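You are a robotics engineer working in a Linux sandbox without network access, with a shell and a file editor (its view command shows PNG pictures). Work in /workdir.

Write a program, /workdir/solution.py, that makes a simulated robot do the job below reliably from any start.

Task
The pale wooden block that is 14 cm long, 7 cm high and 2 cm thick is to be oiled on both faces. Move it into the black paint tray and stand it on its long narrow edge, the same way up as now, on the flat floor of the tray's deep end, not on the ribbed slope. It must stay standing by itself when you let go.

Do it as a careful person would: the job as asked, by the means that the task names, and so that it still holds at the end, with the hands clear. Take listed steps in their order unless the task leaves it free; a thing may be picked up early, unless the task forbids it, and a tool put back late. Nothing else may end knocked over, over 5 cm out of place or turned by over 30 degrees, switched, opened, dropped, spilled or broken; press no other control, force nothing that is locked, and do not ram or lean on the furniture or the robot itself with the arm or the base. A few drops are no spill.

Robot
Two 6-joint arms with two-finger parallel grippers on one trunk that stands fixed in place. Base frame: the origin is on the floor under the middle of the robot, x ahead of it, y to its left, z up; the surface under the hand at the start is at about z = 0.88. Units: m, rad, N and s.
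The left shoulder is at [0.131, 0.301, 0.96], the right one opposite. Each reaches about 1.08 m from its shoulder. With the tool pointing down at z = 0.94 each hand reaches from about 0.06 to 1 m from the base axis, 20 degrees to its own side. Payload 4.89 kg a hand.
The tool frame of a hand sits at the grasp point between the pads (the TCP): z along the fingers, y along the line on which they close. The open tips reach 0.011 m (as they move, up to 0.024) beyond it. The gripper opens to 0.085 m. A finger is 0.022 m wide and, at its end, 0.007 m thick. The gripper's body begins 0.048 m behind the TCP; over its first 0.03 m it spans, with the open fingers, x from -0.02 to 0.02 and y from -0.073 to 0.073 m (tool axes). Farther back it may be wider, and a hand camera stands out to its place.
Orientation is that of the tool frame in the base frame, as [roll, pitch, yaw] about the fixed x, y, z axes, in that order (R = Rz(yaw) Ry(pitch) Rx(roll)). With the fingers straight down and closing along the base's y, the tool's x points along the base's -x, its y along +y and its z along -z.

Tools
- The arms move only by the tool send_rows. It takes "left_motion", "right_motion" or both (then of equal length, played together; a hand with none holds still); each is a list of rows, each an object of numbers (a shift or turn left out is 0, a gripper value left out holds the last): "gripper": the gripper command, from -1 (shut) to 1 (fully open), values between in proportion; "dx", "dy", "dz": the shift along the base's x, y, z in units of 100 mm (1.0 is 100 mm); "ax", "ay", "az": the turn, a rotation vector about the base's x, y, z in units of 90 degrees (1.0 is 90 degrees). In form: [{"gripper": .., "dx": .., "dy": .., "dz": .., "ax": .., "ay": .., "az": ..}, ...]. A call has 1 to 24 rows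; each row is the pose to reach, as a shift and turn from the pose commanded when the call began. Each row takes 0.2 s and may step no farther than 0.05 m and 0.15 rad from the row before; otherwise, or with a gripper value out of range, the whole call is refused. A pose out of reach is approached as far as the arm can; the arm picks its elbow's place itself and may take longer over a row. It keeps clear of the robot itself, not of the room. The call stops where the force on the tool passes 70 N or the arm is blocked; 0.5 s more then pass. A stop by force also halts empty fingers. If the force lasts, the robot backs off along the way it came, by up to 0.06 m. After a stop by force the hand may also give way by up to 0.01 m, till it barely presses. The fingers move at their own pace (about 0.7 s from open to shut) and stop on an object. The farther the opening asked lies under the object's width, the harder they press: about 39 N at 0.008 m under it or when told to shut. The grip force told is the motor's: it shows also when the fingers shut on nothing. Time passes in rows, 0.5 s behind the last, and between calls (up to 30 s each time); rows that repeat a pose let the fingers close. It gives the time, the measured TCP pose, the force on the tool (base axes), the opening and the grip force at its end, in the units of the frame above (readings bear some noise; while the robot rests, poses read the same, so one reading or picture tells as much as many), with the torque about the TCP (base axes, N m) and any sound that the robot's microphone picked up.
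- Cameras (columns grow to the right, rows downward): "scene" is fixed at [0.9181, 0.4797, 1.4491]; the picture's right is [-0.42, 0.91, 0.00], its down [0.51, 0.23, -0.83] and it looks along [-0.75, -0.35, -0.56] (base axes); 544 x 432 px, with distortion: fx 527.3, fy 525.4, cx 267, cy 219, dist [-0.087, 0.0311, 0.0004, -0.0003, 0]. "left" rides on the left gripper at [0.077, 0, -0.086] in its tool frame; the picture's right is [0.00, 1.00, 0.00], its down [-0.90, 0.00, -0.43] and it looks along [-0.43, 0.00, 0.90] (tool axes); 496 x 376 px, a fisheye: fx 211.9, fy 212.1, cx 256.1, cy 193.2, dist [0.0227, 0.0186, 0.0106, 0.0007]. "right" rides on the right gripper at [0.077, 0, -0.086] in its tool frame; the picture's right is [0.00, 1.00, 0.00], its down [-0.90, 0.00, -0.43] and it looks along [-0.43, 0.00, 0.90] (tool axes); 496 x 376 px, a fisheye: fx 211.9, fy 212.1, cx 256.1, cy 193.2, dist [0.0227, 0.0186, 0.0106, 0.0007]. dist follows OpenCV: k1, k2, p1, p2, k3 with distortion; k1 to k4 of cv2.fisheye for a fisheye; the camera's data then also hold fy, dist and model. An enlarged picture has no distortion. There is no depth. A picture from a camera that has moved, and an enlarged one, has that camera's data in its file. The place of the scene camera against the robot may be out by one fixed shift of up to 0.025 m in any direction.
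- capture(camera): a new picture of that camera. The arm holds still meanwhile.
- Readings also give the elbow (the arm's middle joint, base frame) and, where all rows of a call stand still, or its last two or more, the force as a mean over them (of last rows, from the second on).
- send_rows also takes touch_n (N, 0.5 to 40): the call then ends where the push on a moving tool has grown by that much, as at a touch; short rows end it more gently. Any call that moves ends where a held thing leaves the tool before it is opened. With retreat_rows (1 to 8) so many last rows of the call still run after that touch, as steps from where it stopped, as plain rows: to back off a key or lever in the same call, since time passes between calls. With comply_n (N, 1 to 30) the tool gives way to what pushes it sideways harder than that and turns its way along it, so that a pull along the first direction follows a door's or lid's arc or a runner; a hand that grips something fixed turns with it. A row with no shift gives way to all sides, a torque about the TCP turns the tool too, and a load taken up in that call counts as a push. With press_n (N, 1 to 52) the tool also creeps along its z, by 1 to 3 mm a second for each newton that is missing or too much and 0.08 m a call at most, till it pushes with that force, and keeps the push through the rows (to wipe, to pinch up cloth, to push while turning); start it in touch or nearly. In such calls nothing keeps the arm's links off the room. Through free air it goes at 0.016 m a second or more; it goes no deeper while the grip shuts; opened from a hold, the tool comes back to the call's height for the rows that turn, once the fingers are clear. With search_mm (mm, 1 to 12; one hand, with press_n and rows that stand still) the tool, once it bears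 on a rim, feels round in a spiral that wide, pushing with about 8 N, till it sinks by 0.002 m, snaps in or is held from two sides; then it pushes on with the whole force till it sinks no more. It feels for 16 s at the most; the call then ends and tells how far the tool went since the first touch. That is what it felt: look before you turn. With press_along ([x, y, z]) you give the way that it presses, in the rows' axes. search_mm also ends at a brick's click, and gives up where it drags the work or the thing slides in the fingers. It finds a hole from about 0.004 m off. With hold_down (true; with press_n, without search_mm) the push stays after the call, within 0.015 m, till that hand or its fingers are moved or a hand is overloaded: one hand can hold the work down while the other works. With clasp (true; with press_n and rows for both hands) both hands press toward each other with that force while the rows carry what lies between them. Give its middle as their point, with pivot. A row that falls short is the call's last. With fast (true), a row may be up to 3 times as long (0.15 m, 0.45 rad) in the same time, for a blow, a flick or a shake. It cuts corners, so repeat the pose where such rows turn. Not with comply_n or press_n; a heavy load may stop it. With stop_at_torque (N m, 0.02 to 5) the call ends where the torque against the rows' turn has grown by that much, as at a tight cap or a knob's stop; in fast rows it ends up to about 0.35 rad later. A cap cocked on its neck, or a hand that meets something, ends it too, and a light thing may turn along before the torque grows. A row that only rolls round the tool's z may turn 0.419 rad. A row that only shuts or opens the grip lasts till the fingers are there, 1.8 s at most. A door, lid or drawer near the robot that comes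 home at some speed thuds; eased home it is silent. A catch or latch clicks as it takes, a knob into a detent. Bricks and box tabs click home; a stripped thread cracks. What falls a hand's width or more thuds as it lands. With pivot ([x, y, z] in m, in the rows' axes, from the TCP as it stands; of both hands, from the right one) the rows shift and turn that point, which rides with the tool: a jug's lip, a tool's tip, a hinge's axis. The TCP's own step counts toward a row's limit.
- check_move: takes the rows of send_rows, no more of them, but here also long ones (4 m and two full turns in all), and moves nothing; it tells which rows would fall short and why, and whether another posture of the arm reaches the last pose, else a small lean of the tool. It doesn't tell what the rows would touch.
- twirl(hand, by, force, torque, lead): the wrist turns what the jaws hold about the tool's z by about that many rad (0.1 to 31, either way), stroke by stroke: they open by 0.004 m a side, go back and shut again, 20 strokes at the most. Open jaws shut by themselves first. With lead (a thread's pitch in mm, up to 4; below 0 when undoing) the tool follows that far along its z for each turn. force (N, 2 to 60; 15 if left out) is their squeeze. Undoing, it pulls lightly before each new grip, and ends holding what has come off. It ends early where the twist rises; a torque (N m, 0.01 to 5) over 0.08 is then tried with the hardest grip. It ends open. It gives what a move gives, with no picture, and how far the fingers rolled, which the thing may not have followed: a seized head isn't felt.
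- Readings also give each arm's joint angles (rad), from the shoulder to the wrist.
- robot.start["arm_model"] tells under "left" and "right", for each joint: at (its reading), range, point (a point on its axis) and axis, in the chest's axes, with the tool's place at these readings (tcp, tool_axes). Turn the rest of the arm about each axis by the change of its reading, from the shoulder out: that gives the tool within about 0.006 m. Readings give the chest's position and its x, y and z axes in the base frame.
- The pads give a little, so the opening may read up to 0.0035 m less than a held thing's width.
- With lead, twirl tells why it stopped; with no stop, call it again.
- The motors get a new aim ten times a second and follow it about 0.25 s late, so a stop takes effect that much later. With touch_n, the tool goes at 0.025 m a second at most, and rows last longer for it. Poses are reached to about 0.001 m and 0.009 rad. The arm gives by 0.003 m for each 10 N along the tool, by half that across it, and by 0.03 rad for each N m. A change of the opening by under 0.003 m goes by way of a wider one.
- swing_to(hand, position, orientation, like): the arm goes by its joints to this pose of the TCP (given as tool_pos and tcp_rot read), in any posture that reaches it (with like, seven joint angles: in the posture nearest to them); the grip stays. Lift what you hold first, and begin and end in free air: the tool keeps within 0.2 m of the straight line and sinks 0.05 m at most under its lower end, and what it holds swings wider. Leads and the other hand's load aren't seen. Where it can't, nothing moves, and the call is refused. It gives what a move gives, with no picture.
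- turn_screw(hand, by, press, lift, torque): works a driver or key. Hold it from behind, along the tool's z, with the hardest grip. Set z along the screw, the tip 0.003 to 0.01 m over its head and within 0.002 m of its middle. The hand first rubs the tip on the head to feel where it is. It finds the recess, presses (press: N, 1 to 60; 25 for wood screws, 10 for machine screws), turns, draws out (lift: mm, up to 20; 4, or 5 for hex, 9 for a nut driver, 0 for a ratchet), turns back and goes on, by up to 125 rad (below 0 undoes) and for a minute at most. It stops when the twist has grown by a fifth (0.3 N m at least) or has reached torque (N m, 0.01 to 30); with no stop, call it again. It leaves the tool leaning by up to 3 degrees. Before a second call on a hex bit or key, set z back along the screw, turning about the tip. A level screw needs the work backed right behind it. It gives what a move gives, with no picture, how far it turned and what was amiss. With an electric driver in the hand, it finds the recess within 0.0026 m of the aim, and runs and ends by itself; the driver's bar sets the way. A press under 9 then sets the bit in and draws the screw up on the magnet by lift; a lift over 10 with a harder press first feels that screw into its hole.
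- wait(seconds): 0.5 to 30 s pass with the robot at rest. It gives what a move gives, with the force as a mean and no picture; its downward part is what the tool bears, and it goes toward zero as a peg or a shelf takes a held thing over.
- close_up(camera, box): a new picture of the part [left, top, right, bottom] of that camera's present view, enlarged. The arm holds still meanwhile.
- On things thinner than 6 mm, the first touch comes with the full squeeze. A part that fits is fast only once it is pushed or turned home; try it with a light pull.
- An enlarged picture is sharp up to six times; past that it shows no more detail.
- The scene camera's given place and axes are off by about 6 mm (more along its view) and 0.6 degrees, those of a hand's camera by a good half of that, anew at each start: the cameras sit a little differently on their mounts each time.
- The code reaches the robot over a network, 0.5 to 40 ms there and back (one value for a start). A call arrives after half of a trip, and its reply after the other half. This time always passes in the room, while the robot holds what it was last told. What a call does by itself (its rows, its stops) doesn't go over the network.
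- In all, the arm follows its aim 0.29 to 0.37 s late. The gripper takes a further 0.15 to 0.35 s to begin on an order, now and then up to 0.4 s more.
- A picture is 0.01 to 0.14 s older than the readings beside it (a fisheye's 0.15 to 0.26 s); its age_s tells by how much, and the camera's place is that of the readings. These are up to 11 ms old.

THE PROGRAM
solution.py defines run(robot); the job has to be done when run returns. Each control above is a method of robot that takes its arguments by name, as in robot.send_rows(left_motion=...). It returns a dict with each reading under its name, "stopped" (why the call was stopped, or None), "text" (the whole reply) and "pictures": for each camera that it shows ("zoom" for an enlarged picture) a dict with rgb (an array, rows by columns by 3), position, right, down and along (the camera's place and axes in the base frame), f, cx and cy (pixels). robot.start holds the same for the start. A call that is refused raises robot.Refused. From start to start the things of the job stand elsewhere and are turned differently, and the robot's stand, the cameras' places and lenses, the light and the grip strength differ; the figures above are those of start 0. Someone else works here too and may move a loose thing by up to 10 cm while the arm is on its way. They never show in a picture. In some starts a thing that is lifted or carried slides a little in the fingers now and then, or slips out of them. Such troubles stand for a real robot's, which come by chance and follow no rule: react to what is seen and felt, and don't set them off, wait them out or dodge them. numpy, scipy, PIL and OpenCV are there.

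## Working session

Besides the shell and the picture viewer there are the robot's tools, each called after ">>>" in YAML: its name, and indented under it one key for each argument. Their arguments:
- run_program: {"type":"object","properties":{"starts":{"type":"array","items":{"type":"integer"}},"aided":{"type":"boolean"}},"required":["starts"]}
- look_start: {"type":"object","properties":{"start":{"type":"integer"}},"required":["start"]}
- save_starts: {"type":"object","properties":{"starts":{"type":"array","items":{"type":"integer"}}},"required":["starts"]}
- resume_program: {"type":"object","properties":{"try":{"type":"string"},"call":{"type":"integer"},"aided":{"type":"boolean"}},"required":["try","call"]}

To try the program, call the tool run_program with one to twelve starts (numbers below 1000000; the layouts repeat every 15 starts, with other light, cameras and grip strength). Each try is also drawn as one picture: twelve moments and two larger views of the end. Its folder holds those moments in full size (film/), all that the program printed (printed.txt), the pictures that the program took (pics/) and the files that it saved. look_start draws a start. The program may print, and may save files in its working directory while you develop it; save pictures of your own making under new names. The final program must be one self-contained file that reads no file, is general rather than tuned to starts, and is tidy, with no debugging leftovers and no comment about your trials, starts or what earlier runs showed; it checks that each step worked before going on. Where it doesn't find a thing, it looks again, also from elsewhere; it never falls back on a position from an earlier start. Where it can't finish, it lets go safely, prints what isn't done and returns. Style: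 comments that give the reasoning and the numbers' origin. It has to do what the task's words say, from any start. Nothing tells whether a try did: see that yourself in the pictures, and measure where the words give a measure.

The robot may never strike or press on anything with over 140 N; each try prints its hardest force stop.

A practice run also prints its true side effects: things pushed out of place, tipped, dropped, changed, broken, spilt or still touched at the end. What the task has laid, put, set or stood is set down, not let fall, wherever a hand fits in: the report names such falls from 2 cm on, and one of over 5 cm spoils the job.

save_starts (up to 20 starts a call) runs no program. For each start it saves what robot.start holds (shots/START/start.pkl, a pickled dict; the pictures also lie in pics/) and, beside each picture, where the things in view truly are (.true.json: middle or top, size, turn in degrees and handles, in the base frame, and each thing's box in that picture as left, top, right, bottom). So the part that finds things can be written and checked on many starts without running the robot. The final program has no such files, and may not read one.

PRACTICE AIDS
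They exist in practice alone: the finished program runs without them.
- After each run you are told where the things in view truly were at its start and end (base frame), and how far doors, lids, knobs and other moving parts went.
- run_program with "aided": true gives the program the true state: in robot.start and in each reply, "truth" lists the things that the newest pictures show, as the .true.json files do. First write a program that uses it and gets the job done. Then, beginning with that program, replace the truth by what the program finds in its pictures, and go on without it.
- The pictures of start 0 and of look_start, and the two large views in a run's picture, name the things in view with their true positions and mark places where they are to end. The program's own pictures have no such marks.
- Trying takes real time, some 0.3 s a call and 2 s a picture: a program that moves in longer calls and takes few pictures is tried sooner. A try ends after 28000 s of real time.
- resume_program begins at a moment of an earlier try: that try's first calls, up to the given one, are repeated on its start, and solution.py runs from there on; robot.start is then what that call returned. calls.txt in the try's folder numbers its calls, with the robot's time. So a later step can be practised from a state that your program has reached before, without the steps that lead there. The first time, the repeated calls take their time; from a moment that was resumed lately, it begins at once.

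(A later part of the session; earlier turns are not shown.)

```bash
cd /workdir && ls && ls runs | tail -30 && cat build.sh show.sh && wc -l src/*
```

```text
aided1.py
build.sh
chk.py
col.py
data.py
dev_drop.py
dev_grain.py
dev_inject.py
pics
runs
sheet.py
shots
show.sh
solution.py
src
src_v1
start0
t1.py
t10.py
t2.py
t3.py
t4.py
t5.py
t6.py
t7.py
t8.py
t9.py
tl.py
009_start108
009_start109
009_start110
009_start111
010_start106
010_start109
011_start120
011_start121
011_start122
011_start123
011_start124
011_start125
011_start126
011_start127
011_start128
011_start129
011_start130
011_start131
012_start135
012_start137
012_start141
012_start146
013_start150
013_start155
013_start156
013_start157
013_start160
013_start161
013_start163
013_start164
#!/bin/bash
cd /workdir
cat src/a_vision.py src/b_hands.py src/c_job.py > solution.py
if [ "$1" != clean ]; then cat src/z_dev.py $1 >> solution.py; fi
python -c "import ast;ast.parse(open('solution.py').read())" && wc -l solution.py
#!/bin/bash
# compact call log from the first setback on
sed -n "/${2:-INJECT}/,\$p" $1/out.txt | grep -v "cap right\|search black\|/grip " | sed -E 's/ paint:.*//; s/; the commanded pose.*//; s/stopped in row/STOP/; s/the force on the tool changed by as much as was asked/touch/; s/ r\[.*g0.08[0-9]*( |$)/ /; s/([0-9]\.[0-9]{3})[0-9]/\1/g; s/find_block\///; s/\/move//' | cut -c1-190
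  323 src/a_vision.py
  160 src/b_hands.py
  539 src/c_job.py
   66 src/z_dev.py
 1088 total
```

```bash
cd /workdir && cat src/a_vision.py src/b_hands.py
```

```text
import itertools
from collections import namedtuple

import cv2
import numpy as np
from scipy.ndimage import map_coordinates
from scipy.spatial.transform import Rotation as Rot

# Sizes in metres.  The bench height and the block's size are the task's (the
# fingers read the "2 cm" as 0.019); the tray was measured, its floor by touch.
BENCH_Z = 0.88
LENGTH, THICK, HEIGHT = 0.14, 0.019, 0.07
TRAY_LENGTH, TRAY_WIDTH, TRAY_HEIGHT = 0.34, 0.28, 0.065
TRAY_DRAFT = 0.018               # the walls lean in by this much from rim to foot
RIM_Z = BENCH_Z + TRAY_HEIGHT
FLOOR_Z = BENCH_Z + 0.004
# The tray's x runs from the deep end to the slope, from the tray's middle.  Its bed
# (x, then z) is the flat floor, a step and the slope.  The block may stand on the
# part of the floor that keeps 0.015 from the step.
TRAY_BED = (-0.04, -0.0175, 0.17), (FLOOR_Z, 0.907, 0.934)
FLOOR_X, FLOOR_HALF_WIDTH = (-0.150, -0.055), 0.115
UP = np.array([0.0, 0.0, 1.0])


class Pose(namedtuple("Pose", "pos axes")):
    """A place and a rotation matrix.  Block: x long, y through, z up."""

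    def at(self, local):
        return self.pos + np.asarray(local) @ self.axes.T

    def local(self, point):
        return (np.asarray(point) - self.pos) @ self.axes

    def __matmul__(self, other):
        return Pose(self.at(other.pos), self.axes @ other.axes)

    def inverse(self):
        return Pose(self.local(np.zeros(3)), self.axes.T)

    @property
    def yaw(self):
        return np.arctan2(self.axes[1, 0], self.axes[0, 0])


def turn(vector):
    return Rot.from_rotvec(vector).as_matrix()


def wrap(angle, period=2 * np.pi):
    return (angle + period / 2) % period - period / 2


def unit(v):
    return v / np.maximum(np.linalg.norm(v, axis=-1, keepdims=True), 1e-9)


def grid(*ranges):
    return np.array(list(itertools.product(*ranges)), float)


def ramp(value, low, high):
    return np.clip((value - low) / (high - low), 0, 1)


def inward(tray, points):
    """How far inside the tray's outer rim the points lie, seen from above."""
    return np.min((TRAY_LENGTH / 2, TRAY_WIDTH / 2) - np.abs(tray.local(points)[..., :2]), axis=-1)


def ground(tray, points):
    """The height of the bench or the tray under the points (the rim is 0.01 wide)."""
    depth = inward(tray, points)
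    wall = np.interp(depth, (0.01, 0.021), (RIM_Z, FLOOR_Z))
    bed = np.interp(tray.local(points)[..., 0], *TRAY_BED)
    return np.where(depth > 0, np.maximum(wall, bed), BENCH_Z)


# ------------------------------------------------------------------ seeing

class View:
    """One picture of a hand camera, turned into maps of "wood", "black" and "bare" bench."""

    def __init__(self, picture, tool, gap, cast=None):
        self.picture = picture
        self.tray = None         # once it is known, its walls are allowed for
        self.pos = np.array(picture["position"], float)
        self.axes = np.array([picture[k] for k in ("right", "down", "along")], float)
        rgb = cv2.GaussianBlur(picture["rgb"].astype(np.float32), (0, 0), 0.8)
        self.seen = self._unhidden(rgb.shape[:2], tool, gap)
        self.light = rgb.mean(axis=2)
        # Log ratios of the channels don't change in shadow (+8 calms the noise
        # in the dark).  The bench fills most of the bright half of a picture
        # from high up and so gives the camera's colour cast; closer pictures
        # are handed that cast.
        log = np.log(rgb + 8)
        chroma = log[..., :2] - log[..., 1:]
        level = np.clip(np.percentile(self.light[self.seen], 85), 150, 230)
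        burnt = ramp(rgb[..., 0], 244, 252)
        bench = self.seen & (self.light > 0.7 * level) & (burnt == 0)
        self.cast = np.median(chroma[bench], axis=0) if cast is None else cast
        red, yellow = np.moveaxis(chroma - self.cast, 2, 0)
        # Maple is 0.08 to 0.2 redder and 0.15 to 0.3 yellower than the bench.
        # Stains are only yellower, plastic is far yellower, the floor is dark.
        # Where glare has burnt out the red channel, yellowness has to do alone.
        self.wood = (np.minimum(np.maximum(ramp(red, 0.015, 0.075), burnt), ramp(yellow, 0.03, 0.14))
                     * ramp(yellow, 0.65, 0.5) * ramp(self.light / level, 0.25, 0.45))
        # The tray is under half as bright as the bench, and not brown as the floor is.
        brown = ramp(cv2.GaussianBlur(red, (0, 0), 1.5), 0.02, 0.12)
        self.black = ramp(self.light / level, 0.7, 0.4) * (1 - 0.7 * brown)
        self.bare = (self.wood < 0.3) & (self.light > 0.5 * level) & (np.abs(yellow) < 0.4)

    def _unhidden(self, shape, tool, gap):
        """Pixels inside the lens's circle that the hand's own gripper leaves free."""
        rows, cols = np.indices(shape)
        radius = np.hypot(cols - self.picture["cx"], rows - self.picture["cy"])
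        free = (radius < 1.18 * self.picture["f"]).astype(np.uint8)
        inner, tip = gap / 2 - 0.002, 0.028 - 0.012 * (gap / 0.085) ** 2
        parts = [grid((-0.036, 0.036), (-0.022, 0.022), (-0.09, -0.062))]
        for side in (-1, 1):
            pad = grid((-0.013, 0.013), (inner, inner + 0.014), (tip - 0.045, tip))
            knuckle = grid((-0.022, 0.022), (inner, inner + 0.034), (tip - 0.046,))
            root = grid((-0.024, 0.024), (0.008, 0.078), (-0.075,))
            parts += [pad * (1, side, 1), np.vstack([knuckle, root]) * (1, side, 1)]
        for part in parts:
            # Straight edges bend in a fisheye, hence the points between the corners.
            points = np.concatenate([part[:, None] * s + part * (1 - s) for s in (0.25, 0.5)])
            pixels = self.project(tool.at(points.reshape(-1, 3)))
            cv2.fillConvexPoly(free, cv2.convexHull(pixels.astype(np.int32)), 0)
        return free.astype(bool)

    def project(self, points):
        """Pixels of base-frame points (OpenCV's fisheye model)."""
        p = self.picture
        v = (points - self.pos) @ self.axes.T
        r = np.maximum(np.hypot(v[..., 0], v[..., 1]), 1e-9)
        angle = np.arctan2(r, v[..., 2])
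        bent = angle * np.polyval([*p["dist"][::-1], 1], angle ** 2) / r
        return np.stack([p["cx"] + p["f"] * bent * v[..., 0],
                         p["cy"] + p["fy"] * bent * v[..., 1]], axis=-1)

    def sample(self, image, points, smooth=False):
        """The image's values at the points, and whether each is in sight."""
        pixels = self.project(points)
        rows, cols = image.shape
        x, y = np.clip(pixels[..., 0], 0, cols - 1), np.clip(pixels[..., 1], 0, rows - 1)
        i, j = np.rint(y).astype(int), np.rint(x).astype(int)
        seen = self.seen[i, j] & (x == pixels[..., 0]) & (y == pixels[..., 1])
        if image is self.wood and self.tray is not None:
            seen &= ~self._behind_wall(points)
        return (map_coordinates(image, [y, x], order=1) if smooth else image[i, j]), seen

    def _behind_wall(self, points):
        """Whether the lines of sight pass under the tray's rim, give or take 0.005."""
        share = (RIM_Z - points[..., 2:]) / (self.pos[2] - points[..., 2:])
        at_rim = inward(self.tray, points + share * (self.pos - points))
        return (share[..., 0] > 0) & np.where(inward(self.tray, points) > 0.01, at_rim < 0.015, at_rim > -0.005)


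class Solid:
    """A box, or a box that narrows downward, whose outline is matched to a colour map."""

    def __init__(self, colour, size, draft=0.0):
        self.colour = colour
        signs = grid((-1, 1), (-1, 1), (-1, 1))
        self.corners = signs * size / 2 - draft * signs * (1, 1, 0) * (signs[:, 2:] < 0)
        pairs = [(a, b) for a, b in itertools.combinations(range(8), 2)
                 if np.sum(signs[a] != signs[b]) == 1]
        start, end = self.corners[np.array(pairs).T]
        self.lengths = np.linalg.norm(end - start, axis=1)
        self.directions = unit(end - start)
        self.start, self.end = start, end
        # For each edge, the outward normals of the two faces that meet in it.
        self.normals = np.array([[self._normal(signs[:, k] == signs[a, k])
                                  for k in range(3) if signs[a, k] == signs[b, k]]
                                 for a, b in pairs])

    def _normal(self, on_face):
        a, b, c, _ = self.corners[on_face]
        normal = unit(np.cross(b - a, c - a))
        return normal * np.sign(normal @ a)

    def outline(self, view, pos, axes, count, coarse=0.0):
        """For many poses: points on the edges, outward steps, and weights.

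        A step is one pixel, or `coarse` metres where that is more.  The weight is
        the length in steps that a point stands for, and zero off the outline.
        """
        eye = np.einsum("hi,hij->hj", view.pos - pos, axes)
        facing = np.einsum("efi,hei->hef", self.normals, eye[:, None] - self.start) > 0
        # The corners are rounded or blurred, so the edges' ends are left out.
        share = np.linspace(0.1, 0.9, count)[:, None]
        points = self.start[:, None] + (self.end - self.start)[:, None] * share
        ray = points - eye[:, None, None]
        pixel = np.maximum(np.linalg.norm(ray, axis=-1) / view.picture["f"], coarse)
        across = np.cross(self.directions[:, None], unit(ray))
        weight = ((facing[..., 0] != facing[..., 1]) * self.lengths / count)[..., None]
        weight = weight * np.linalg.norm(across, axis=-1) / pixel
        out = unit(across) * (np.sign(np.sum(across * points, axis=-1)) * pixel)[..., None]
        back = axes.transpose(0, 2, 1)
        return (points.reshape(-1, 3) @ back + pos[:, None],
                out.reshape(len(pos), -1, 3) @ back, weight.reshape(len(pos), -1))

    def match(self, views, pos, axes, reach=3.0, count=8, coarse=0.0005):
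        """Per pose, the shares of the outline that show as a colour edge and that are in sight."""
        edge, sight = np.zeros((2, len(pos)))
        for view in views:
            points, out, weight = self.outline(view, pos, axes, count, coarse)
            image = getattr(view, self.colour)
            inside, seen_in = view.sample(image, points - reach * out)
            outside, seen_out = view.sample(image, points + reach * out)
            weight = weight / weight.sum(axis=1, keepdims=True) * (seen_in & seen_out)
            edge += np.sum(weight * ramp(inside - outside, 0.05, 0.5), axis=1) / len(views)
            sight += weight.sum(axis=1) / len(views)
        return edge, sight

    def quality(self, views, pose):
        """Share of the outline in sight that shows as an edge; low if little is in sight."""
        edge, sight = self.match(views, pose.pos[None], pose.axes[None])
        return edge[0] / max(sight[0], 0.3)

    def refine(self, views, pose, freedom):
        """Pull the outline onto the nearest colour edges (robust Gauss-Newton).

        freedom: the expected error of the given pose along, then about, its own axes.
        """
        freedom, change = np.array(freedom, float), np.zeros(6)
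        for reach, coarse in ((10, 0.0015), (8, 0.0012), (6, 0.0009), (5, 0.0006), (4, 0.0004), (3, 0), (3, 0)):
            offsets = np.arange(-reach, reach + 0.1, 0.5)
            normal, pull = np.eye(6), -change
            for view in views:
                points, out, weight = (a[0] for a in self.outline(
                    view, pose.pos[None], pose.axes[None], 24, coarse))
                points, out, weight = points[weight > 0], out[weight > 0], weight[weight > 0]
                span = np.arange(-reach - 2, reach + 2.1, 0.5)[:, None]
                values, seen = view.sample(getattr(view, self.colour),
                                           points[:, None] + span * out[:, None], True)
                # The fall of the colour over 4 pixels; its centre of mass is the edge.
                fall = values[:, :-8] - values[:, 8:]
                strength = fall.max(axis=1).clip(0)
                peak = offsets[np.argmax(fall - 0.02 * np.abs(offsets), axis=1)]
                mass = (fall - 0.6 * strength[:, None]).clip(0) * (np.abs(offsets - peak[:, None]) <= 3)
                miss = mass @ offsets / (mass.sum(axis=1) + 1e-9)
                weight = (np.minimum(weight / 5, 1) * ramp(strength, 0.2, 0.6) * seen.all(axis=1)
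                          / (1 + (2 * miss / reach) ** 2))
                per_metre = out @ pose.axes / np.sum(out * out, axis=1, keepdims=True)
                slope = np.hstack([per_metre, np.cross(pose.local(points), per_metre)]) * freedom
                normal += slope.T @ (slope * weight[:, None])
                pull += slope.T @ (miss * weight)
            step = np.linalg.solve(normal, pull)
            change += step
            pose = pose @ Pose((step * freedom)[:3], turn((step * freedom)[3:]))
        return pose

    def search(self, views, places, turns, freedom, keep=6):
        """The best fit among all places and turns: (pose, quality)."""
        def coloured(points):
            """Where no view contradicts the colour and at least one shows it."""
            values, seen = np.array([v.sample(getattr(v, self.colour), points) for v in views]).swapaxes(0, 1)
            return np.all((values > 0.3) | (seen == 0), axis=0), np.any(seen > 0, axis=0)

        # Cheap tests first: the middle, then points two thirds out to the corners.
        places = places[np.logical_and(*coloured(places))]
        p, t = np.indices((len(places), len(turns))).reshape(2, -1)
        misses = np.zeros(len(p), int)
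        for corner in self.corners * 0.66:
            misses += ~coloured(places[p] + (turns @ corner)[t])[0]
            p, t, misses = (a[misses <= 2] for a in (p, t, misses))
        if len(p) == 0:
            return None, 0.0
        pos, axes = places[p], turns[t]
        # Outline in sight counts for a pose where over a third of it is an edge, else against.
        merit = np.concatenate([np.dot((1, -0.45), self.match(views, pos[i:i + 2000], axes[i:i + 2000], 4.0, 3, 0.001))
                                for i in range(0, len(pos), 2000)])
        fits = []
        for _ in range(keep):
            best = np.argmax(merit)
            pose = self.refine(views, Pose(pos[best], axes[best]), freedom)
            fits.append((np.dot((1, -0.65), self.match(views, pose.pos[None], pose.axes[None]))[0], pose))
            alike = np.abs(np.sum(axes * axes[best], axis=1)).min(axis=1) > 0.95
            merit[alike & (np.linalg.norm(pos - pos[best], axis=1) < 0.03)] = -np.inf
        pose = max(fits, key=lambda fit: fit[0])[1]
        return pose, self.quality(views, pose)


BLOCK = Solid("wood", (LENGTH, THICK, HEIGHT))
TRAY = Solid("black", (TRAY_LENGTH, TRAY_WIDTH, TRAY_HEIGHT), TRAY_DRAFT)
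# Expected errors for Solid.refine.  What stands on the bench only shifts and yaws.
STANDING = (0.02, 0.02, 0.0, 0.0, 0.0, 0.2)
FREE = (0.02, 0.02, 0.02, 0.2, 0.2, 0.2)
LAID_FLAT = turn((np.pi / 2, 0, 0))


def yaws(step_degrees):
    return turn(np.radians(np.arange(0, 180, step_degrees))[:, None] * UP)


def attitudes():
    """Every way the block can lie, in steps of 15 degrees."""
    tips = []
    for slant in np.radians(np.arange(0, 91, 15)):
        for toward in np.linspace(0, 2 * np.pi, max(1, int(24 * np.sin(slant))), endpoint=False):
            tips.append(turn(slant * np.array([np.cos(toward), np.sin(toward), 0])))
    return (np.array(tips)[:, None] @ yaws(15) @ LAID_FLAT).reshape(-1, 3, 3)


def places_around(point, half_x, half_y, step, heights):
    return grid(point[0] + np.arange(-half_x, half_x + step / 2, step),
                point[1] + np.arange(-half_y, half_y + step / 2, step), heights)


def ribbing(view, tray):
    """How much more fine texture the tray's +x end shows than its -x end (a log ratio)."""
    # Turned end for end, this patch of the slope falls on the bare floor.
    patch = grid(np.linspace(0.075, 0.125, 14), np.linspace(-0.08, 0.08, 30), (-0.01,))
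    log = np.log(view.light + 8)
    detail = np.abs(log - cv2.GaussianBlur(log, (0, 0), 2.0))
    rough = []
    for end in (1, -1):
        values, seen = view.sample(detail, tray.at(patch * (end, 1, 1)))
        if seen.mean() < 0.4:
            return 0.0
        rough.append(np.median(values[seen]))
    return np.log(rough[0] / rough[1])


# ------------------------------------------------------------------ moving

SIDE = {"left": 1, "right": -1}
OTHER = {"left": "right", "right": "left"}
DOWN = np.diag([-1.0, 1.0, -1.0])    # fingers down, closing along the base's y
HALF_TURN = Pose(np.zeros(3), turn(np.pi * UP))
OPEN = 0.085


class Trouble(Exception):
    """A step didn't work; the job goes on after a fresh look."""


def pointing(pos, heading=0.0, lean=(0.0, 0.0, 0.0)):
    """A tool pose: fingers down, turned about the vertical, then leant (a rotation vector)."""
    return Pose(np.array(pos, float), turn(lean) @ turn(heading * UP) @ DOWN)


def shifted(pose, shift):
    return Pose(pose.pos + shift, pose.axes)


def backed(tool, distance):
    """The tool drawn back along its fingers."""
    return shifted(tool, -distance * tool.axes[:, 2])


def angle_between(a, b):
    return Rot.from_matrix(a.axes.T @ b.axes).magnitude()


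class Hands:
    """Both arms: their readings, their cameras and smooth, checked moves."""

    def __init__(self, robot):
        self.robot = robot
        self.readings = dict(robot.start)
        chest = np.array(robot.start["chest position"])
        self.base = {hand: chest + robot.start["arm_model"][hand]["point"][0] for hand in SIDE}
        self.cast = dict.fromkeys(SIDE)
        self.camera_fix = {hand: np.zeros(3) for hand in SIDE}    # in the tool frame
        self.overshoot = {}      # how far each hand went on after the block slipped out

    def tool(self, hand):
        return Pose(np.array(self.readings[hand + "_tool_pos"]),
                    Rot.from_euler("xyz", self.readings[hand + "_tcp_rot"]).as_matrix())

    def gap(self, hand):
        return self.readings[hand + "_finger_gap"]

    def look(self, hand):
        picture = dict(self.robot.capture(camera=hand)["pictures"][hand])
        tool = self.tool(hand)
        picture["position"] = picture["position"] + tool.axes @ self.camera_fix[hand]
        view = View(picture, tool, self.gap(hand), self.cast[hand])
        self.cast[hand] = view.cast
        return view

    def spare_reach(self, hand, pos):
        """How much farther out than pos the hand could go with its fingers down.

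        From the arm model: 0.817 of upper arm and forearm (0.805 keeps the elbow
        bent), the wrist 0.242 above the TCP, 0.1 inward and 0.134 to the side.
        """
        x, y, z = pos - self.base[hand]
        return np.hypot(np.sqrt(0.805 ** 2 - (z + 0.242) ** 2) + 0.1, 0.134) - np.hypot(x, y)

    def within_reach(self, hand, pos):
        """pos, drawn in toward the arm's base if it is too far out."""
        outward = unit((pos - self.base[hand]) * (1, 1, 0))
        return pos + outward * min(0.0, self.spare_reach(hand, np.array(pos, float)))

    def posture(self, hand, pose):
        """Split a tool pose into the lean, the arm's bearing and the wrist's twist from it."""
        x, y, _ = pose.pos - self.base[hand]
        bearing = np.arctan2(y, x) + SIDE[hand] * np.arcsin(min(1.0, 0.134 / np.hypot(x, y)))
        fingers = pose.axes[:, 2]
        lean = unit(np.cross(-UP, fingers)) * np.arccos(np.clip(-fingers[2], -1, 1))
        heading = Pose(pose.pos, turn(-lean) @ pose.axes @ DOWN).yaw
        return lean, bearing, wrap(heading - bearing)

    def twist(self, hand, pose):
        return self.posture(hand, pose)[2]

    def _path(self, hand, goal):
        """The pose at a share of the way, and the way's length and turn.

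        The heading goes by way of the wrist's twist, so that it never has to
        cross the joint's stop at half a turn.
        """
        start = self.tool(hand)
        ends = [self.posture(hand, pose) for pose in (start, goal)]
        a, b = (np.r_[pose.pos, bearing + twist, lean]
                for pose, (lean, bearing, twist) in zip((start, goal), ends))

        def pose_at(share):
            p = a + share * (b - a)
            return pointing(p[:3], p[3], p[4:])
        return pose_at, np.linalg.norm((b - a)[:3]), abs((b - a)[3]) + np.linalg.norm((b - a)[4:])

    def move(self, goals, speed=0.2, **feel):
        """Move one or both hands in a straight line, easing in and out.

        speed is the top speed in m/s; feel goes to send_rows.  With touch_n the move
        may end early at a touch and then returns True; any other stop is a Trouble.
        """
        paths = {hand: self._path(hand, goal) for hand, goal in goals.items()}
        starts = {hand: self.tool(hand).pos for hand in goals}
        # A row lasts 0.2 s and may turn 0.15 rad; three rows ease in and three out.
        steps = max(max(length / (0.2 * speed), angle / 0.12) for _, length, angle in paths.values())
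        count = int(np.ceil(steps)) + 3
        pace = np.minimum(np.minimum(np.arange(1, count + 1), np.arange(count, 0, -1)), 4)
        shares = np.r_[0, np.cumsum(pace)] / pace.sum()
        self.overshoot = {}
        for first in range(0, count, 24):
            call = dict(feel)
            for hand, (pose_at, _, _) in paths.items():
                origin = pose_at(shares[first])
                call[hand + "_motion"] = [self._row(origin, pose_at(share))
                                          for share in shares[first + 1:first + 25]]
            stopped = self._send(call)
            if stopped and "left the tool" in stopped:
                # A slip stops the arm about 3.5 rows late.
                for hand, start in starts.items():
                    gone = self.tool(hand).pos - start
                    late = 3.5 * paths[hand][1] * np.diff(shares).max()
                    self.overshoot[hand] = unit(gone) * min(np.linalg.norm(gone), late)
                raise Trouble("the block slipped out of the fingers")
            if stopped and "touch_n" in feel and "force" in stopped:
                return True
            if stopped:
                raise Trouble(stopped)
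        for hand, goal in goals.items():
            if "press_n" not in feel and np.linalg.norm(self.tool(hand).pos - goal.pos) > 0.01:
                raise Trouble(f"the {hand} hand fell short of its goal")
        return False

    @staticmethod
    def _row(origin, pose):
        shift = (pose.pos - origin.pos) / 0.1
        rotation = Rot.from_matrix(pose.axes @ origin.axes.T).as_rotvec() / (np.pi / 2)
        return dict(zip(("dx", "dy", "dz", "ax", "ay", "az"), map(float, np.r_[shift, rotation])))

    def _send(self, call):
        try:
            reply = self.robot.send_rows(**call)
        except self.robot.Refused as refusal:
            raise Trouble(f"a move was refused: {refusal}") from refusal
        self.readings.update(reply)
        return reply["stopped"]

    def grip(self, hand, gap):
        """Bring the fingers to a gap (0: the hardest grip) and wait till they are there."""
        for _ in range(3):
            stopped = self._send({hand + "_motion": [{"gripper": 2 * gap / OPEN - 1}]})
            holding = gap == 0 and self.readings[hand + "_grip_force"] > 5
            if not stopped and (holding or abs(self.gap(hand) - gap) < 0.003):
                return
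```

```bash
cd /workdir && cat src/c_job.py
```

```text
# ------------------------------------------------------------------ gripping

# pose: the tool in the block's frame; gap: the opening to come in with; width: what the
# fingers close on; feel: how much deeper they grope for the ground; cost: lowest is best.
Grasp = namedtuple("Grasp", "pose gap width feel cost")
# The usual grip is across the thickness, the TCP 0.028 under the top: the whole pad
# bears, and the gripper's body stays 0.02 above the block and clear of the tray's rim.
TOP = Pose(np.array([0.0, 0.0, HEIGHT / 2 - 0.028]), DOWN)
NARROW = 0.045               # an opening that fits between the block and a wall


def grasps():
    """Ways to grip the block.  By an end or over a face, it has to be handed over afterward."""
    ways = [Grasp(shifted(TOP, (along, 0, up)), gap, THICK, 0.0, 10 * (abs(along) + up) + OPEN - gap)
            for along, up, gap in grid((0, -0.03, 0.03), (0, 0.018), (OPEN, NARROW))]
    end = Pose(np.array([LENGTH / 2 - 0.02, 0, 0]), turn((0, np.pi / 2, 0)) @ DOWN)
    ways.append(Grasp(end, NARROW, THICK, 0.0, 2.0))
    # Over a face the open tips reach 0.01 down its edges, off the middle to leave
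    # room for the other hand.
    for along in (0.04, -0.04):
        face = Pose(np.array([along, THICK / 2 + 0.001, 0]), LAID_FLAT.T @ DOWN)
        ways.append(Grasp(face, OPEN, HEIGHT, 0.014, 2.0))
    return [way._replace(pose=pose) for way in ways
            for twin in (way.pose, HALF_TURN @ way.pose) for pose in (twin, twin @ HALF_TURN)]


def clearance(tray, tool, gap):
    """The least height of the gripper over the bench and tray, were it 0.003 wider all round."""
    tip = 0.024 - 0.013 * (gap / OPEN) ** 2
    z = np.arange(tip, -0.08, -0.004)
    # Finger, knuckle and body, after the sizes given with the task.
    half_x, out = (np.interp(tip - z, (0.035, 0.047, 0.06), sizes) + 0.003
                   for sizes in ((0.011, 0.02, 0.02), (0.008, 0.025, 0.031)))
    shell = [np.c_[sx * half_x, sy * (gap / 2 + part * out), z]
             for sx, sy, part in grid((-1, 0, 1), (-1, 1), (0, 0.5, 1))]
    camera = grid((0.05, 0.075, 0.1), (-0.025, 0, 0.025), (-0.07,))
    points = tool.at(np.vstack(shell + [camera]))
    return np.min(points[:, 2] - ground(tray, points))


def squared(axes, direction):
    """The axes, turned so that the one nearest to a direction lies along it."""
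    nearest = axes[:, np.argmax(np.abs(direction @ axes))]
    return Rot.align_vectors([direction], [nearest * np.sign(nearest @ direction)])[0].as_matrix() @ axes


def pinched(held):
    """The pads centre what they hold and square it to themselves."""
    return Pose(held.pos * (1, 0, 1), squared(held.axes, np.array([0.0, 1.0, 0.0])))


def foot(block):
    return block.at(BLOCK.corners)[:, 2].min()


def tilt(block):
    return np.arccos(np.clip(block.axes[2, 2], -1, 1))


# ------------------------------------------------------------------ the job

CARRY_Z = RIM_Z + 0.025      # the block's foot passes the rim, even after a small slide
CARRY_SPEED = 0.08           # under half the 0.19 m/s that would tip it if it fell
TOUCH = 5                    # N; well over the sensor's noise and the block's 1.3 N
GOOD_BLOCK, GOOD_TRAY = 0.75, 0.5    # least share of the outline that must show
MEETING = np.array([0.52, 0.0, 1.08])    # for handing over: between the arms, above the tray's rim
ATTEMPTS = 10


class Job:
    def __init__(self, robot):
        self.hands = Hands(robot)
        self.tray = self.block = None
        self.overview = []       # the first pictures from high up
        self.holder = None       # the hand that has the block
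        self.held = None         # the block's pose in that hand's tool frame

    def look(self, hand):
        view = self.hands.look(hand)
        view.tray = self.tray
        return view

    def travel(self, hand, goal, speed=0.2):
        """Move a hand while the other keeps 0.42 to its side, high up, and watches the tray."""
        other = OTHER[hand]
        side = SIDE[other]
        y = side * (max(side * goal.pos[1], side * self.tray.pos[1]) + 0.42)
        post = pointing((np.clip(self.tray.pos[0], 0.45, 0.6), y, 1.2), 0.0, (-side * 0.45, 0, 0))
        self.hands.move({hand: goal, other: post}, speed)

    def nearer_hand(self, point):
        return max(SIDE, key=lambda hand: self.hands.spare_reach(hand, point))

    # ---- finding the tray

    def survey(self):
        """Pictures from high over the bench: first in front of the arms, then from elsewhere."""
        for x, left_y, right_y in ((0.48, 0.33, -0.1), (0.64, 0.15, -0.3), (0.45, 0.55, 0.1),
                                   (0.45, 0.0, -0.45)):
            self.hands.move({"left": pointing((x, left_y, 1.22)),
                             "right": pointing((x + 0.04, right_y, 1.22))})
            views = [self.look(hand) for hand in SIDE]
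            self.overview = self.overview or views
            yield views

    def find_tray(self):
        places = places_around((0.55, 0), 0.35, 0.7, 0.012, [RIM_Z - TRAY_HEIGHT / 2])
        for views in self.survey():
            found, quality = TRAY.search(views, places, yaws(6), STANDING, 3)
            if quality > GOOD_TRAY:
                self.tray = found
                if self.find_deep_end():
                    return
                self.tray = None
        raise Trouble("the tray and its deep end weren't made out")

    def find_deep_end(self):
        """Look straight down into the tray: the ribs make the slope the rougher end."""
        hand = self.nearer_hand(self.tray.pos)
        for ahead, z in ((0.04, 1.2), (0.0, 1.16), (0.08, 1.14)):
            x, y, _ = self.tray.pos
            self.travel(hand, pointing(self.hands.within_reach(hand, (x + ahead, y, z))))
            views = [self.look(h) for h in (hand, OTHER[hand])]
            evidence = ribbing(views[0], self.tray) if self.track_tray(views) else 0.0
            # The ribs give about 1.6.
            if abs(evidence) > 0.5:
                self.tray = self.tray if evidence > 0 else self.tray @ HALF_TURN
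                return True
        return False

    def track_tray(self, views):
        """Find the tray again; somebody may have moved it by 0.1."""
        found, quality = TRAY.search(views, places_around(
            self.tray.pos, 0.132, 0.132, 0.012, self.tray.pos[2:]), yaws(6), STANDING, 3)
        if quality > GOOD_TRAY:
            self.tray = found if found.axes[:, 0] @ self.tray.axes[:, 0] > 0 else found @ HALF_TURN
            for view in views:
                view.tray = self.tray
        return quality > GOOD_TRAY

    # ---- finding the block

    def find_block(self):
        """Look closely where it was last known to be, then wherever the survey suggests."""
        if self.block is not None and self.inspect(self.block.pos):
            return
        ways = [(HEIGHT, yaws(10), STANDING)]
        if self.block is not None:
            ways.append((THICK, yaws(10) @ LAID_FLAT, (0.02, 0, 0.02, 0, 0.2, 0)))
        for views in self.survey():
            for height, turns, freedom in ways:
                # Farther than 0.35 from a camera, the fisheye shows too little to go by.
                places = places_around((0.55, 0), 0.35, 0.85, 0.008, [BENCH_Z + height / 2])
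                off = np.min([np.linalg.norm((places - view.pos)[:, :2], axis=1) for view in views], axis=0)
                found, quality = BLOCK.search(views, places[off < 0.35], turns, freedom)
                if quality > 0.6 and self.inspect(found.pos):
                    return
        raise Trouble("the block wasn't found")

    def inspect(self, point):
        """Look for the block within 0.15 of a point, from two sides or, unless it stands, three."""
        hand, views = self.nearer_hand(point), []
        for ahead, aside, z in ((0.06, 0.07, 1.16), (0.06, -0.07, 1.16), (0.15, 0.0, 1.12)):
            self.travel(hand, pointing(self.hands.within_reach(hand, (point[0] + ahead, point[1] + aside, z))))
            views.append(self.look(hand))
            if len(views) == 1:
                continue
            if inward(self.tray, point) > -0.1:
                self.track_tray(views)
            if len(views) == 2:
                found, quality = BLOCK.search(views, places_around(
                    point, 0.15, 0.15, 0.006, [BENCH_Z + HEIGHT / 2]), yaws(6), (0.02, 0.02, 0.01, 0, 0, 0.2))
                good = quality > 0.9
            else:
                found, quality = BLOCK.search(views, places_around(
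                    point, 0.15, 0.15, 0.01, np.arange(0.89, 0.975, 0.01)), attitudes(), FREE, 10)
                good = quality > GOOD_BLOCK
            if good:
                self.block = self.settled(self.same_way_up(found))
                return True
        return False

    def same_way_up(self, found):
        """Both long edges look alike, so tell the top from the block's last pose.

        It is the edge nearer to where the top was.  If the block has toppled, its
        middle has gone about 0.045 toward the top; that is weighed against 0.025.
        """
        toward = UP
        if self.block is not None:
            top = self.block.axes[:, 2]
            toward = 0.025 * top + (found.pos - self.block.pos) * (1, 1, 0) * max(top[2], 0)
        return found if found.axes[:, 2] @ toward > 0 else Pose(found.pos, found.axes * (1, -1, -1))

    def settled(self, found):
        """Let a fit come to rest on the bench or tray, as pictures tell height and tilt poorly.

        Of the tilts within 0.3 rad, the one with the lowest middle is the resting one.
        A fit over 0.015 from that height rests on something else, and is kept.
        """
        level = squared(found.axes, UP)
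        tilts = np.arange(-20, 21) * 0.04
        axes = turn(grid(tilts, tilts, (0,))) @ level
        axes = axes[Rot.from_matrix(axes @ found.axes.T).magnitude() < 0.3]
        if len(axes) == 0:
            return found
        # Its sides are drawn in by 0.004, lest that much error hang it on a wall.
        half = np.array([LENGTH, THICK, HEIGHT]) / 2 - 0.004 * (1 - np.abs(level[2]))
        points = grid(np.linspace(-1, 1, 21), (-1, 1), np.linspace(-1, 1, 9)) * half @ axes.transpose(0, 2, 1)
        heights = np.max(ground(self.tray, found.pos + points) - points[..., 2], axis=1)
        rest = Pose(np.r_[found.pos[:2], heights.min()], axes[heights.argmin()])
        return rest if abs(rest.pos[2] - found.pos[2]) < 0.015 else found

    def measure(self, view):
        """Measure the resting block anew; somebody may have shifted or turned it."""
        freedom = np.r_[0.012, 0.012, 0.012, 0.01 + 0.2 * np.abs(self.block.axes[2])]
        found, quality = BLOCK.search([view], places_around(
            self.block.pos, 0.13, 0.13, 0.005, self.block.pos[2:]),
            turn(np.radians(np.arange(-90, 90, 6))[:, None] * UP) @ self.block.axes, freedom, 4)
        if quality < GOOD_BLOCK:
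            raise Trouble("the block isn't where it was")
        self.block = self.settled(found)

    # ---- picking up

    def choose_grasp(self):
        """The best hand and grasp for the block as it lies, and whether the fingers have room."""
        options = []
        for hand, grasp in itertools.product(SIDE, grasps()):
            tool = self.block @ grasp.pose
            lean, _, twist = self.hands.posture(hand, tool)
            reach = min(self.hands.spare_reach(hand, backed(tool, back).pos) for back in (0, 0.14))
            # Held over a face, the top edge has to come round to the other hand
            # without the wrist meeting its stop at 3.05 rad.
            wrong_way_round = grasp.pose.axes[2, 1] * SIDE[hand] > 0.5
            if np.linalg.norm(lean) > 0.8 or abs(twist) > 2.8 or reach < 0 or wrong_way_round:
                continue
            room = clearance(self.tray, tool, grasp.gap)
            placer = hand if grasp.cost < 1 else OTHER[hand]
            cost = grasp.cost + 0.02 * abs(twist) - 0.3 * reach + (self.goal(placer) is None) - 20 * min(room, 0.01)
            options.append((room < 0, cost, hand, grasp))
        if not options:
            raise Trouble("no hand can get at the block")
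        cramped, _, hand, grasp = min(options, key=lambda option: option[:2])
        return hand, grasp, not cramped

    def close_in(self):
        """Come over the block in two stages, measuring it at each, till it is seen to stay put."""
        for _ in range(5):
            hand, grasp, roomy = self.choose_grasp()
            for extra in (0.07, 0.0):
                before = self.block
                self.travel(hand, self.poised(grasp, extra))
                self.measure(self.look(hand))
                if np.linalg.norm(self.block.pos - before.pos) > 0.02 or angle_between(self.block, before) > 0.15:
                    break
            else:
                return hand, grasp, roomy
        raise Trouble("the block doesn't stay put")

    def poised(self, grasp, extra=0.0):
        """The tool 0.06 or more short of a grasp, and high enough to pass over the rim."""
        tool = self.block @ grasp.pose
        return backed(tool, max(0.06, RIM_Z + 0.04 - tool.pos[2]) + extra)

    def pick(self):
        hands = self.hands
        hand, grasp, roomy = self.close_in()
        if not roomy and self.drag_clear(hand):
            self.find_block()
            hand, grasp, _ = self.close_in()
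        tool = self.block @ grasp.pose
        hands.grip(hand, grasp.gap)
        hands.move({hand: self.poised(grasp)})
        if hands.move({hand: backed(tool, -grasp.feel)}, 0.025, touch_n=TOUCH):
            if tool.local(hands.tool(hand).pos)[2] < -0.005:
                raise Trouble("the fingers met something on the way down")
            # The tips stand on the ground, and come 0.005 forward as they close.
            hands.move({hand: backed(hands.tool(hand), 0.006)})
        self.take_hold(hand, grasp.width)
        self.calibrate_camera()

    def drag_clear(self, hand):
        """Slide the block away from the tray's wall with shut fingers, to make room for them."""
        x, y, _ = self.tray.local(self.block.pos)
        inside = inward(self.tray, self.block.pos) > 0
        # In the deep end, the open gripper fits over the block between x = -0.09 and -0.08.
        clear = (np.clip(x, -0.083, 0.08), np.clip(y, -0.02, 0.02)) if inside else (1.2 * x, 1.2 * y)
        shift = self.tray.axes @ np.r_[np.subtract(clear, (x, y)), 0]
        if np.linalg.norm(shift) < 0.006:
            return False
        hands = self.hands
        heading = Pose(self.block.pos, hands.tool(hand).axes @ DOWN).yaw
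        over = pointing(np.r_[self.block.pos[:2], max(hands.tool(hand).pos[2], RIM_Z + 0.05)], heading)
        hands.move({hand: over})
        hands.grip(hand, 0)
        if hands.move({hand: Pose(self.block.pos + 0.02 * UP, over.axes)}, 0.025, touch_n=3):
            hands.move({hand: shifted(hands.tool(hand), shift)}, 0.02, press_n=4)
        self.clear_hands()
        return True

    def take_hold(self, hand, width):
        self.hands.grip(hand, 0)
        if abs(self.hands.gap(hand) - width) > 0.005:
            raise Trouble("the fingers didn't close on the block")
        tool = self.hands.tool(hand)
        self.holder, self.held = hand, pinched(tool.inverse() @ self.block)
        self.block = tool @ self.held

    def calibrate_camera(self):
        """Newly gripped, the block is at a known depth and midway between the pads.

        What the picture says otherwise is the error of the camera's mount; only
        the place along the block is taken from the picture.
        """
        hand, tool = self.holder, self.hands.tool(self.holder)
        slides = self.block.pos + np.arange(-0.06, 0.061, 0.004)[:, None] * tool.axes[:, 0]
        seen, quality = BLOCK.search([self.look(hand)], slides, self.block.axes[None], (0.012,) * 3 + (0,) * 3, 2)
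        if quality > 0.85:
            error = tool.local(seen.pos) - self.held.pos
            if np.abs(error[1:]).max() < 0.015:
                self.hands.camera_fix[hand] -= error * (0, 1, 1)
                self.held = shifted(self.held, error * (1, 0, 0))

    # ---- carrying

    def track_held(self, view):
        """Measure how the block sits in the fingers; it can slide and swing between the pads.

        Seen edge-on, a block swung far over looks much like an upright one.  So
        the nearest guesses go first, and only fits near the last pose count.
        """
        if not self.still_held():
            raise Trouble("the block slipped out of the fingers")
        tool = self.hands.tool(self.holder)
        self.block = tool @ self.held
        freedom = np.ravel(((0.02, 0.003, 0.02), (0.005, 0.2, 0.01)) @ np.abs(self.held.axes))
        for sink, swing, slide in grid((0, 0.012, 0.024), (0, -0.25, 0.25), (0, -0.012, 0.012)):
            found = tool @ Pose(np.array([slide, 0, sink]), turn((0, swing, 0))) @ self.held
            for _ in range(2):
                found = BLOCK.refine([view], found, freedom)
            if (BLOCK.quality([view], found) > 0.85 and angle_between(found, self.block) < 0.6
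                    and np.linalg.norm(found.pos - self.block.pos) < 0.035):
                self.held = pinched(tool.inverse() @ found)
                self.block = tool @ self.held
                return

    def still_held(self):
        return self.hands.gap(self.holder) > THICK - 0.006

    def lift(self, z):
        """Raise the block till its lowest corner is at z, also if it slides meanwhile."""
        hands, hand = self.hands, self.holder
        for _ in range(3):
            rise = z - foot(hands.tool(hand) @ self.held)
            if rise < 0.005:
                return
            hands.move({hand: shifted(hands.tool(hand), rise * UP)}, CARRY_SPEED)
            self.track_held(self.look(hand))

    def hand_over(self):
        """Let the other hand take the block by its top, the two leaning 45 degrees toward each other."""
        hands, giver, taker = self.hands, self.holder, OTHER[self.holder]
        self.lift(MEETING[2] - LENGTH / 2)
        given = self.held.inverse()
        # 0.065 between the two grips lets one gripper's body pass the other's knuckles.
        grasp = shifted(TOP, (given.pos[0] - np.copysign(0.065, given.pos[0]), 0, 0))
        a, b = given.axes[:, 2], grasp.axes[:, 2]
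        axes = Rot.align_vectors([-UP, (0, SIDE[giver], 0)], [unit(a + b), unit(b - a)])[0].as_matrix()
        self.travel(giver, Pose(MEETING, axes) @ given, CARRY_SPEED)
        self.track_held(self.look(giver))
        tool = min((self.block @ grasp, self.block @ grasp @ HALF_TURN),
                   key=lambda pose: abs(hands.twist(taker, pose)))
        hands.grip(taker, NARROW)
        hands.move({taker: backed(tool, 0.08)})
        if hands.move({taker: tool}, 0.025, touch_n=TOUCH):
            raise Trouble("the hands met as the block was handed over")
        self.take_hold(taker, THICK)
        self.withdraw(giver)
        self.calibrate_camera()

    # ---- setting down

    def goal(self, hand):
        """The block's pose in the middle of the flat floor, or up to 0.02 nearer for a long reach."""
        for off in (0.0, 0.01, 0.02):
            side = np.sign(self.tray.local(self.hands.base[hand])[1])
            x, y, _ = self.tray.at((np.mean(FLOOR_X), side * off, 0))
            if self.hands.spare_reach(hand, np.array([x, y, CARRY_Z + 0.045])) > 0:
                return Pose(np.array([x, y, FLOOR_Z + HEIGHT / 2]), self.tray.axes @ turn(np.pi / 2 * UP))
        return None

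    def in_deep_end(self, block, margin=0.0):
        x, y, _ = self.tray.local(block.at(BLOCK.corners)).T
        return (x.min() > FLOOR_X[0] - margin and x.max() < FLOOR_X[1] + margin
                and np.abs(y).max() < FLOOR_HALF_WIDTH + margin)

    def tool_for(self, target):
        """The holder's pose that puts the block at target, whichever way round is the smaller turn."""
        hands, hand = self.hands, self.holder
        if tilt(Pose(np.zeros(3), DOWN @ self.held.axes)) > 0.5:
            raise Trouble("the block has swung too far in the fingers")
        now = hands.twist(hand, hands.tool(hand))
        poses = [pose @ self.held.inverse() for pose in (target, target @ HALF_TURN)]
        # The wrist turns 3.05 rad each way; 2.6 leaves room for corrections.
        return min((pose for pose in poses if abs(hands.twist(hand, pose)) < 2.6),
                   key=lambda pose: abs(hands.twist(hand, pose) - now))

    def place(self):
        """Carry the block over the deep end, lower it to 0.018 over the floor, and set it down.

        The tray and the grip are checked after each move, and the next goes by that.
        """
        hands, hand = self.hands, self.holder
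        for _ in range(8):
            goal = self.goal(hand)
            if goal is None:
                raise Trouble(f"the deep end is out of the {hand} hand's reach")
            inside = self.in_deep_end(self.block, 0.005)
            height = FLOOR_Z + 0.018 if inside else CARRY_Z
            self.lift(height)
            target = self.tool_for(shifted(goal, (height - FLOOR_Z) * UP))
            if not inside:
                self.travel(hand, target, CARRY_SPEED)
            elif hands.move({hand: target}, 0.025, touch_n=TOUCH):
                self.lift(CARRY_Z)
            views = [self.look(h) for h in (hand, OTHER[hand])]
            self.track_held(views[0])
            if not self.track_tray(views):
                self.tray = None
                raise Trouble("the tray isn't where it was")
            if inside and self.in_deep_end(self.block) and foot(self.block) < FLOOR_Z + 0.03 and self.set_down():
                return
        raise Trouble("the block couldn't be brought down on the tray's floor")

    def set_down(self):
        """Lower the block, levelled, till it is felt to bear on the floor; only then let go."""
        hands, hand = self.hands, self.holder
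        sunk = Pose(np.r_[self.block.pos[:2], FLOOR_Z + HEIGHT / 2 - 0.015], turn(self.block.yaw * UP))
        touched = hands.move({hand: self.tool_for(sunk)}, 0.015, touch_n=TOUCH)
        self.track_held(self.look(hand))
        # Off level by 0.09 rad, the block's middle has 0.006 left to sink.
        if not touched or abs(foot(self.block) - FLOOR_Z) > 0.012 or tilt(self.block) > 0.09:
            return False
        self.withdraw(hand)
        self.block = self.settled(self.block)
        return True

    def withdraw(self, hand):
        """Open only as far as clears the block, for a wall may be near, and back out."""
        hands = self.hands
        hands.grip(hand, min(OPEN, hands.gap(hand) + 0.02))
        if hand == self.holder:
            self.holder = None
        hands.move({hand: backed(hands.tool(hand), 0.12)}, 0.1)
        hands.grip(hand, OPEN)

    def check_result(self, hand):
        """With the fingers clear, the block has to be seen standing on the flat floor."""
        views = [self.look(h) for h in (hand, OTHER[hand])]
        self.track_tray(views)
        seen = BLOCK.refine(views[:1], self.block, (0.01, 0.01, 0.004, 0, 0.05, 0.1))
        if not (BLOCK.quality(views[:1], seen) > GOOD_BLOCK and self.in_deep_end(seen, 0.005)
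                and np.linalg.norm(seen.pos - self.block.pos) < 0.015 and tilt(seen) < 0.1):
            raise Trouble("the block isn't seen standing in the deep end")

    # ---- after a trouble

    def clear_hands(self):
        """Note where a lost block fell, and bring the empty hands up and open."""
        hands = self.hands
        if self.holder and not self.still_held():
            self.block = shifted(hands.tool(self.holder) @ self.held, -hands.overshoot.get(self.holder, np.zeros(3)))
            self.holder = None
        for hand in SIDE:
            if hand != self.holder and (hands.tool(hand).pos[2] < 1.04 or hands.gap(hand) < OPEN - 0.005):
                self.withdraw(hand)

    def free_spot(self):
        """A patch of bare bench near the block, within both hands' reach if there is one."""
        spots = places_around((0.5, 0.0), 0.2, 0.5, 0.02, [BENCH_Z])
        patches = spots[:, None] + places_around((0, 0), 0.1, 0.06, 0.01, [0])
        bare = np.any([np.logical_and(*view.sample(view.bare, patches)) for view in self.overview], axis=0)
        if self.tray is not None:
            bare &= inward(self.tray, patches) < -0.02

        def cost(i):
            short = {hand: max(0, -self.hands.spare_reach(hand, spots[i] + 0.19 * UP)) for hand in SIDE}
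            return (np.linalg.norm(spots[i] - self.block.pos) + 30 * (1 - bare[i].mean())
                    + 100 * short[self.holder] + 10 * short[OTHER[self.holder]])
        return spots[min(range(len(spots)), key=cost)]

    def park(self):
        """Put the block down on the bench by touch, for a fresh grip or for the other hand."""
        hands, hand = self.hands, self.holder
        self.lift(CARRY_Z + 0.01)
        spot, height = self.free_spot(), hands.tool(hand).pos[2]
        hands.move({hand: pointing(np.r_[spot[:2], height]),
                    OTHER[hand]: pointing((0.45, spot[1] - 0.45 * SIDE[hand], 1.2))}, CARRY_SPEED)
        hands.move({hand: pointing(spot + 0.01 * UP)}, 0.025, touch_n=TOUCH)
        self.block = hands.tool(hand) @ self.held
        self.withdraw(hand)

    # ---- all in order

    def attempt(self):
        if self.holder:
            self.park()
        if self.tray is None:
            self.find_tray()
        self.find_block()
        self.pick()
        if self.held.axes[2, 2] > -0.7:
            self.hand_over()
        hand = self.holder
        self.place()
        self.check_result(hand)


def run(robot):
    job = Job(robot)
    for _ in range(ATTEMPTS):
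        try:
            job.clear_hands()
            job.attempt()
        except Trouble as trouble:
            print(f"Setback: {trouble}.")
        else:
            print("Done: the block stands on the floor of the tray's deep end.")
            return
    try:
        job.clear_hands()
        if job.holder:
            job.park()
    except Trouble as trouble:
        print(f"The hands couldn't be cleared: {trouble}.")
    print("Not done: the block doesn't stand in the tray's deep end.")
```

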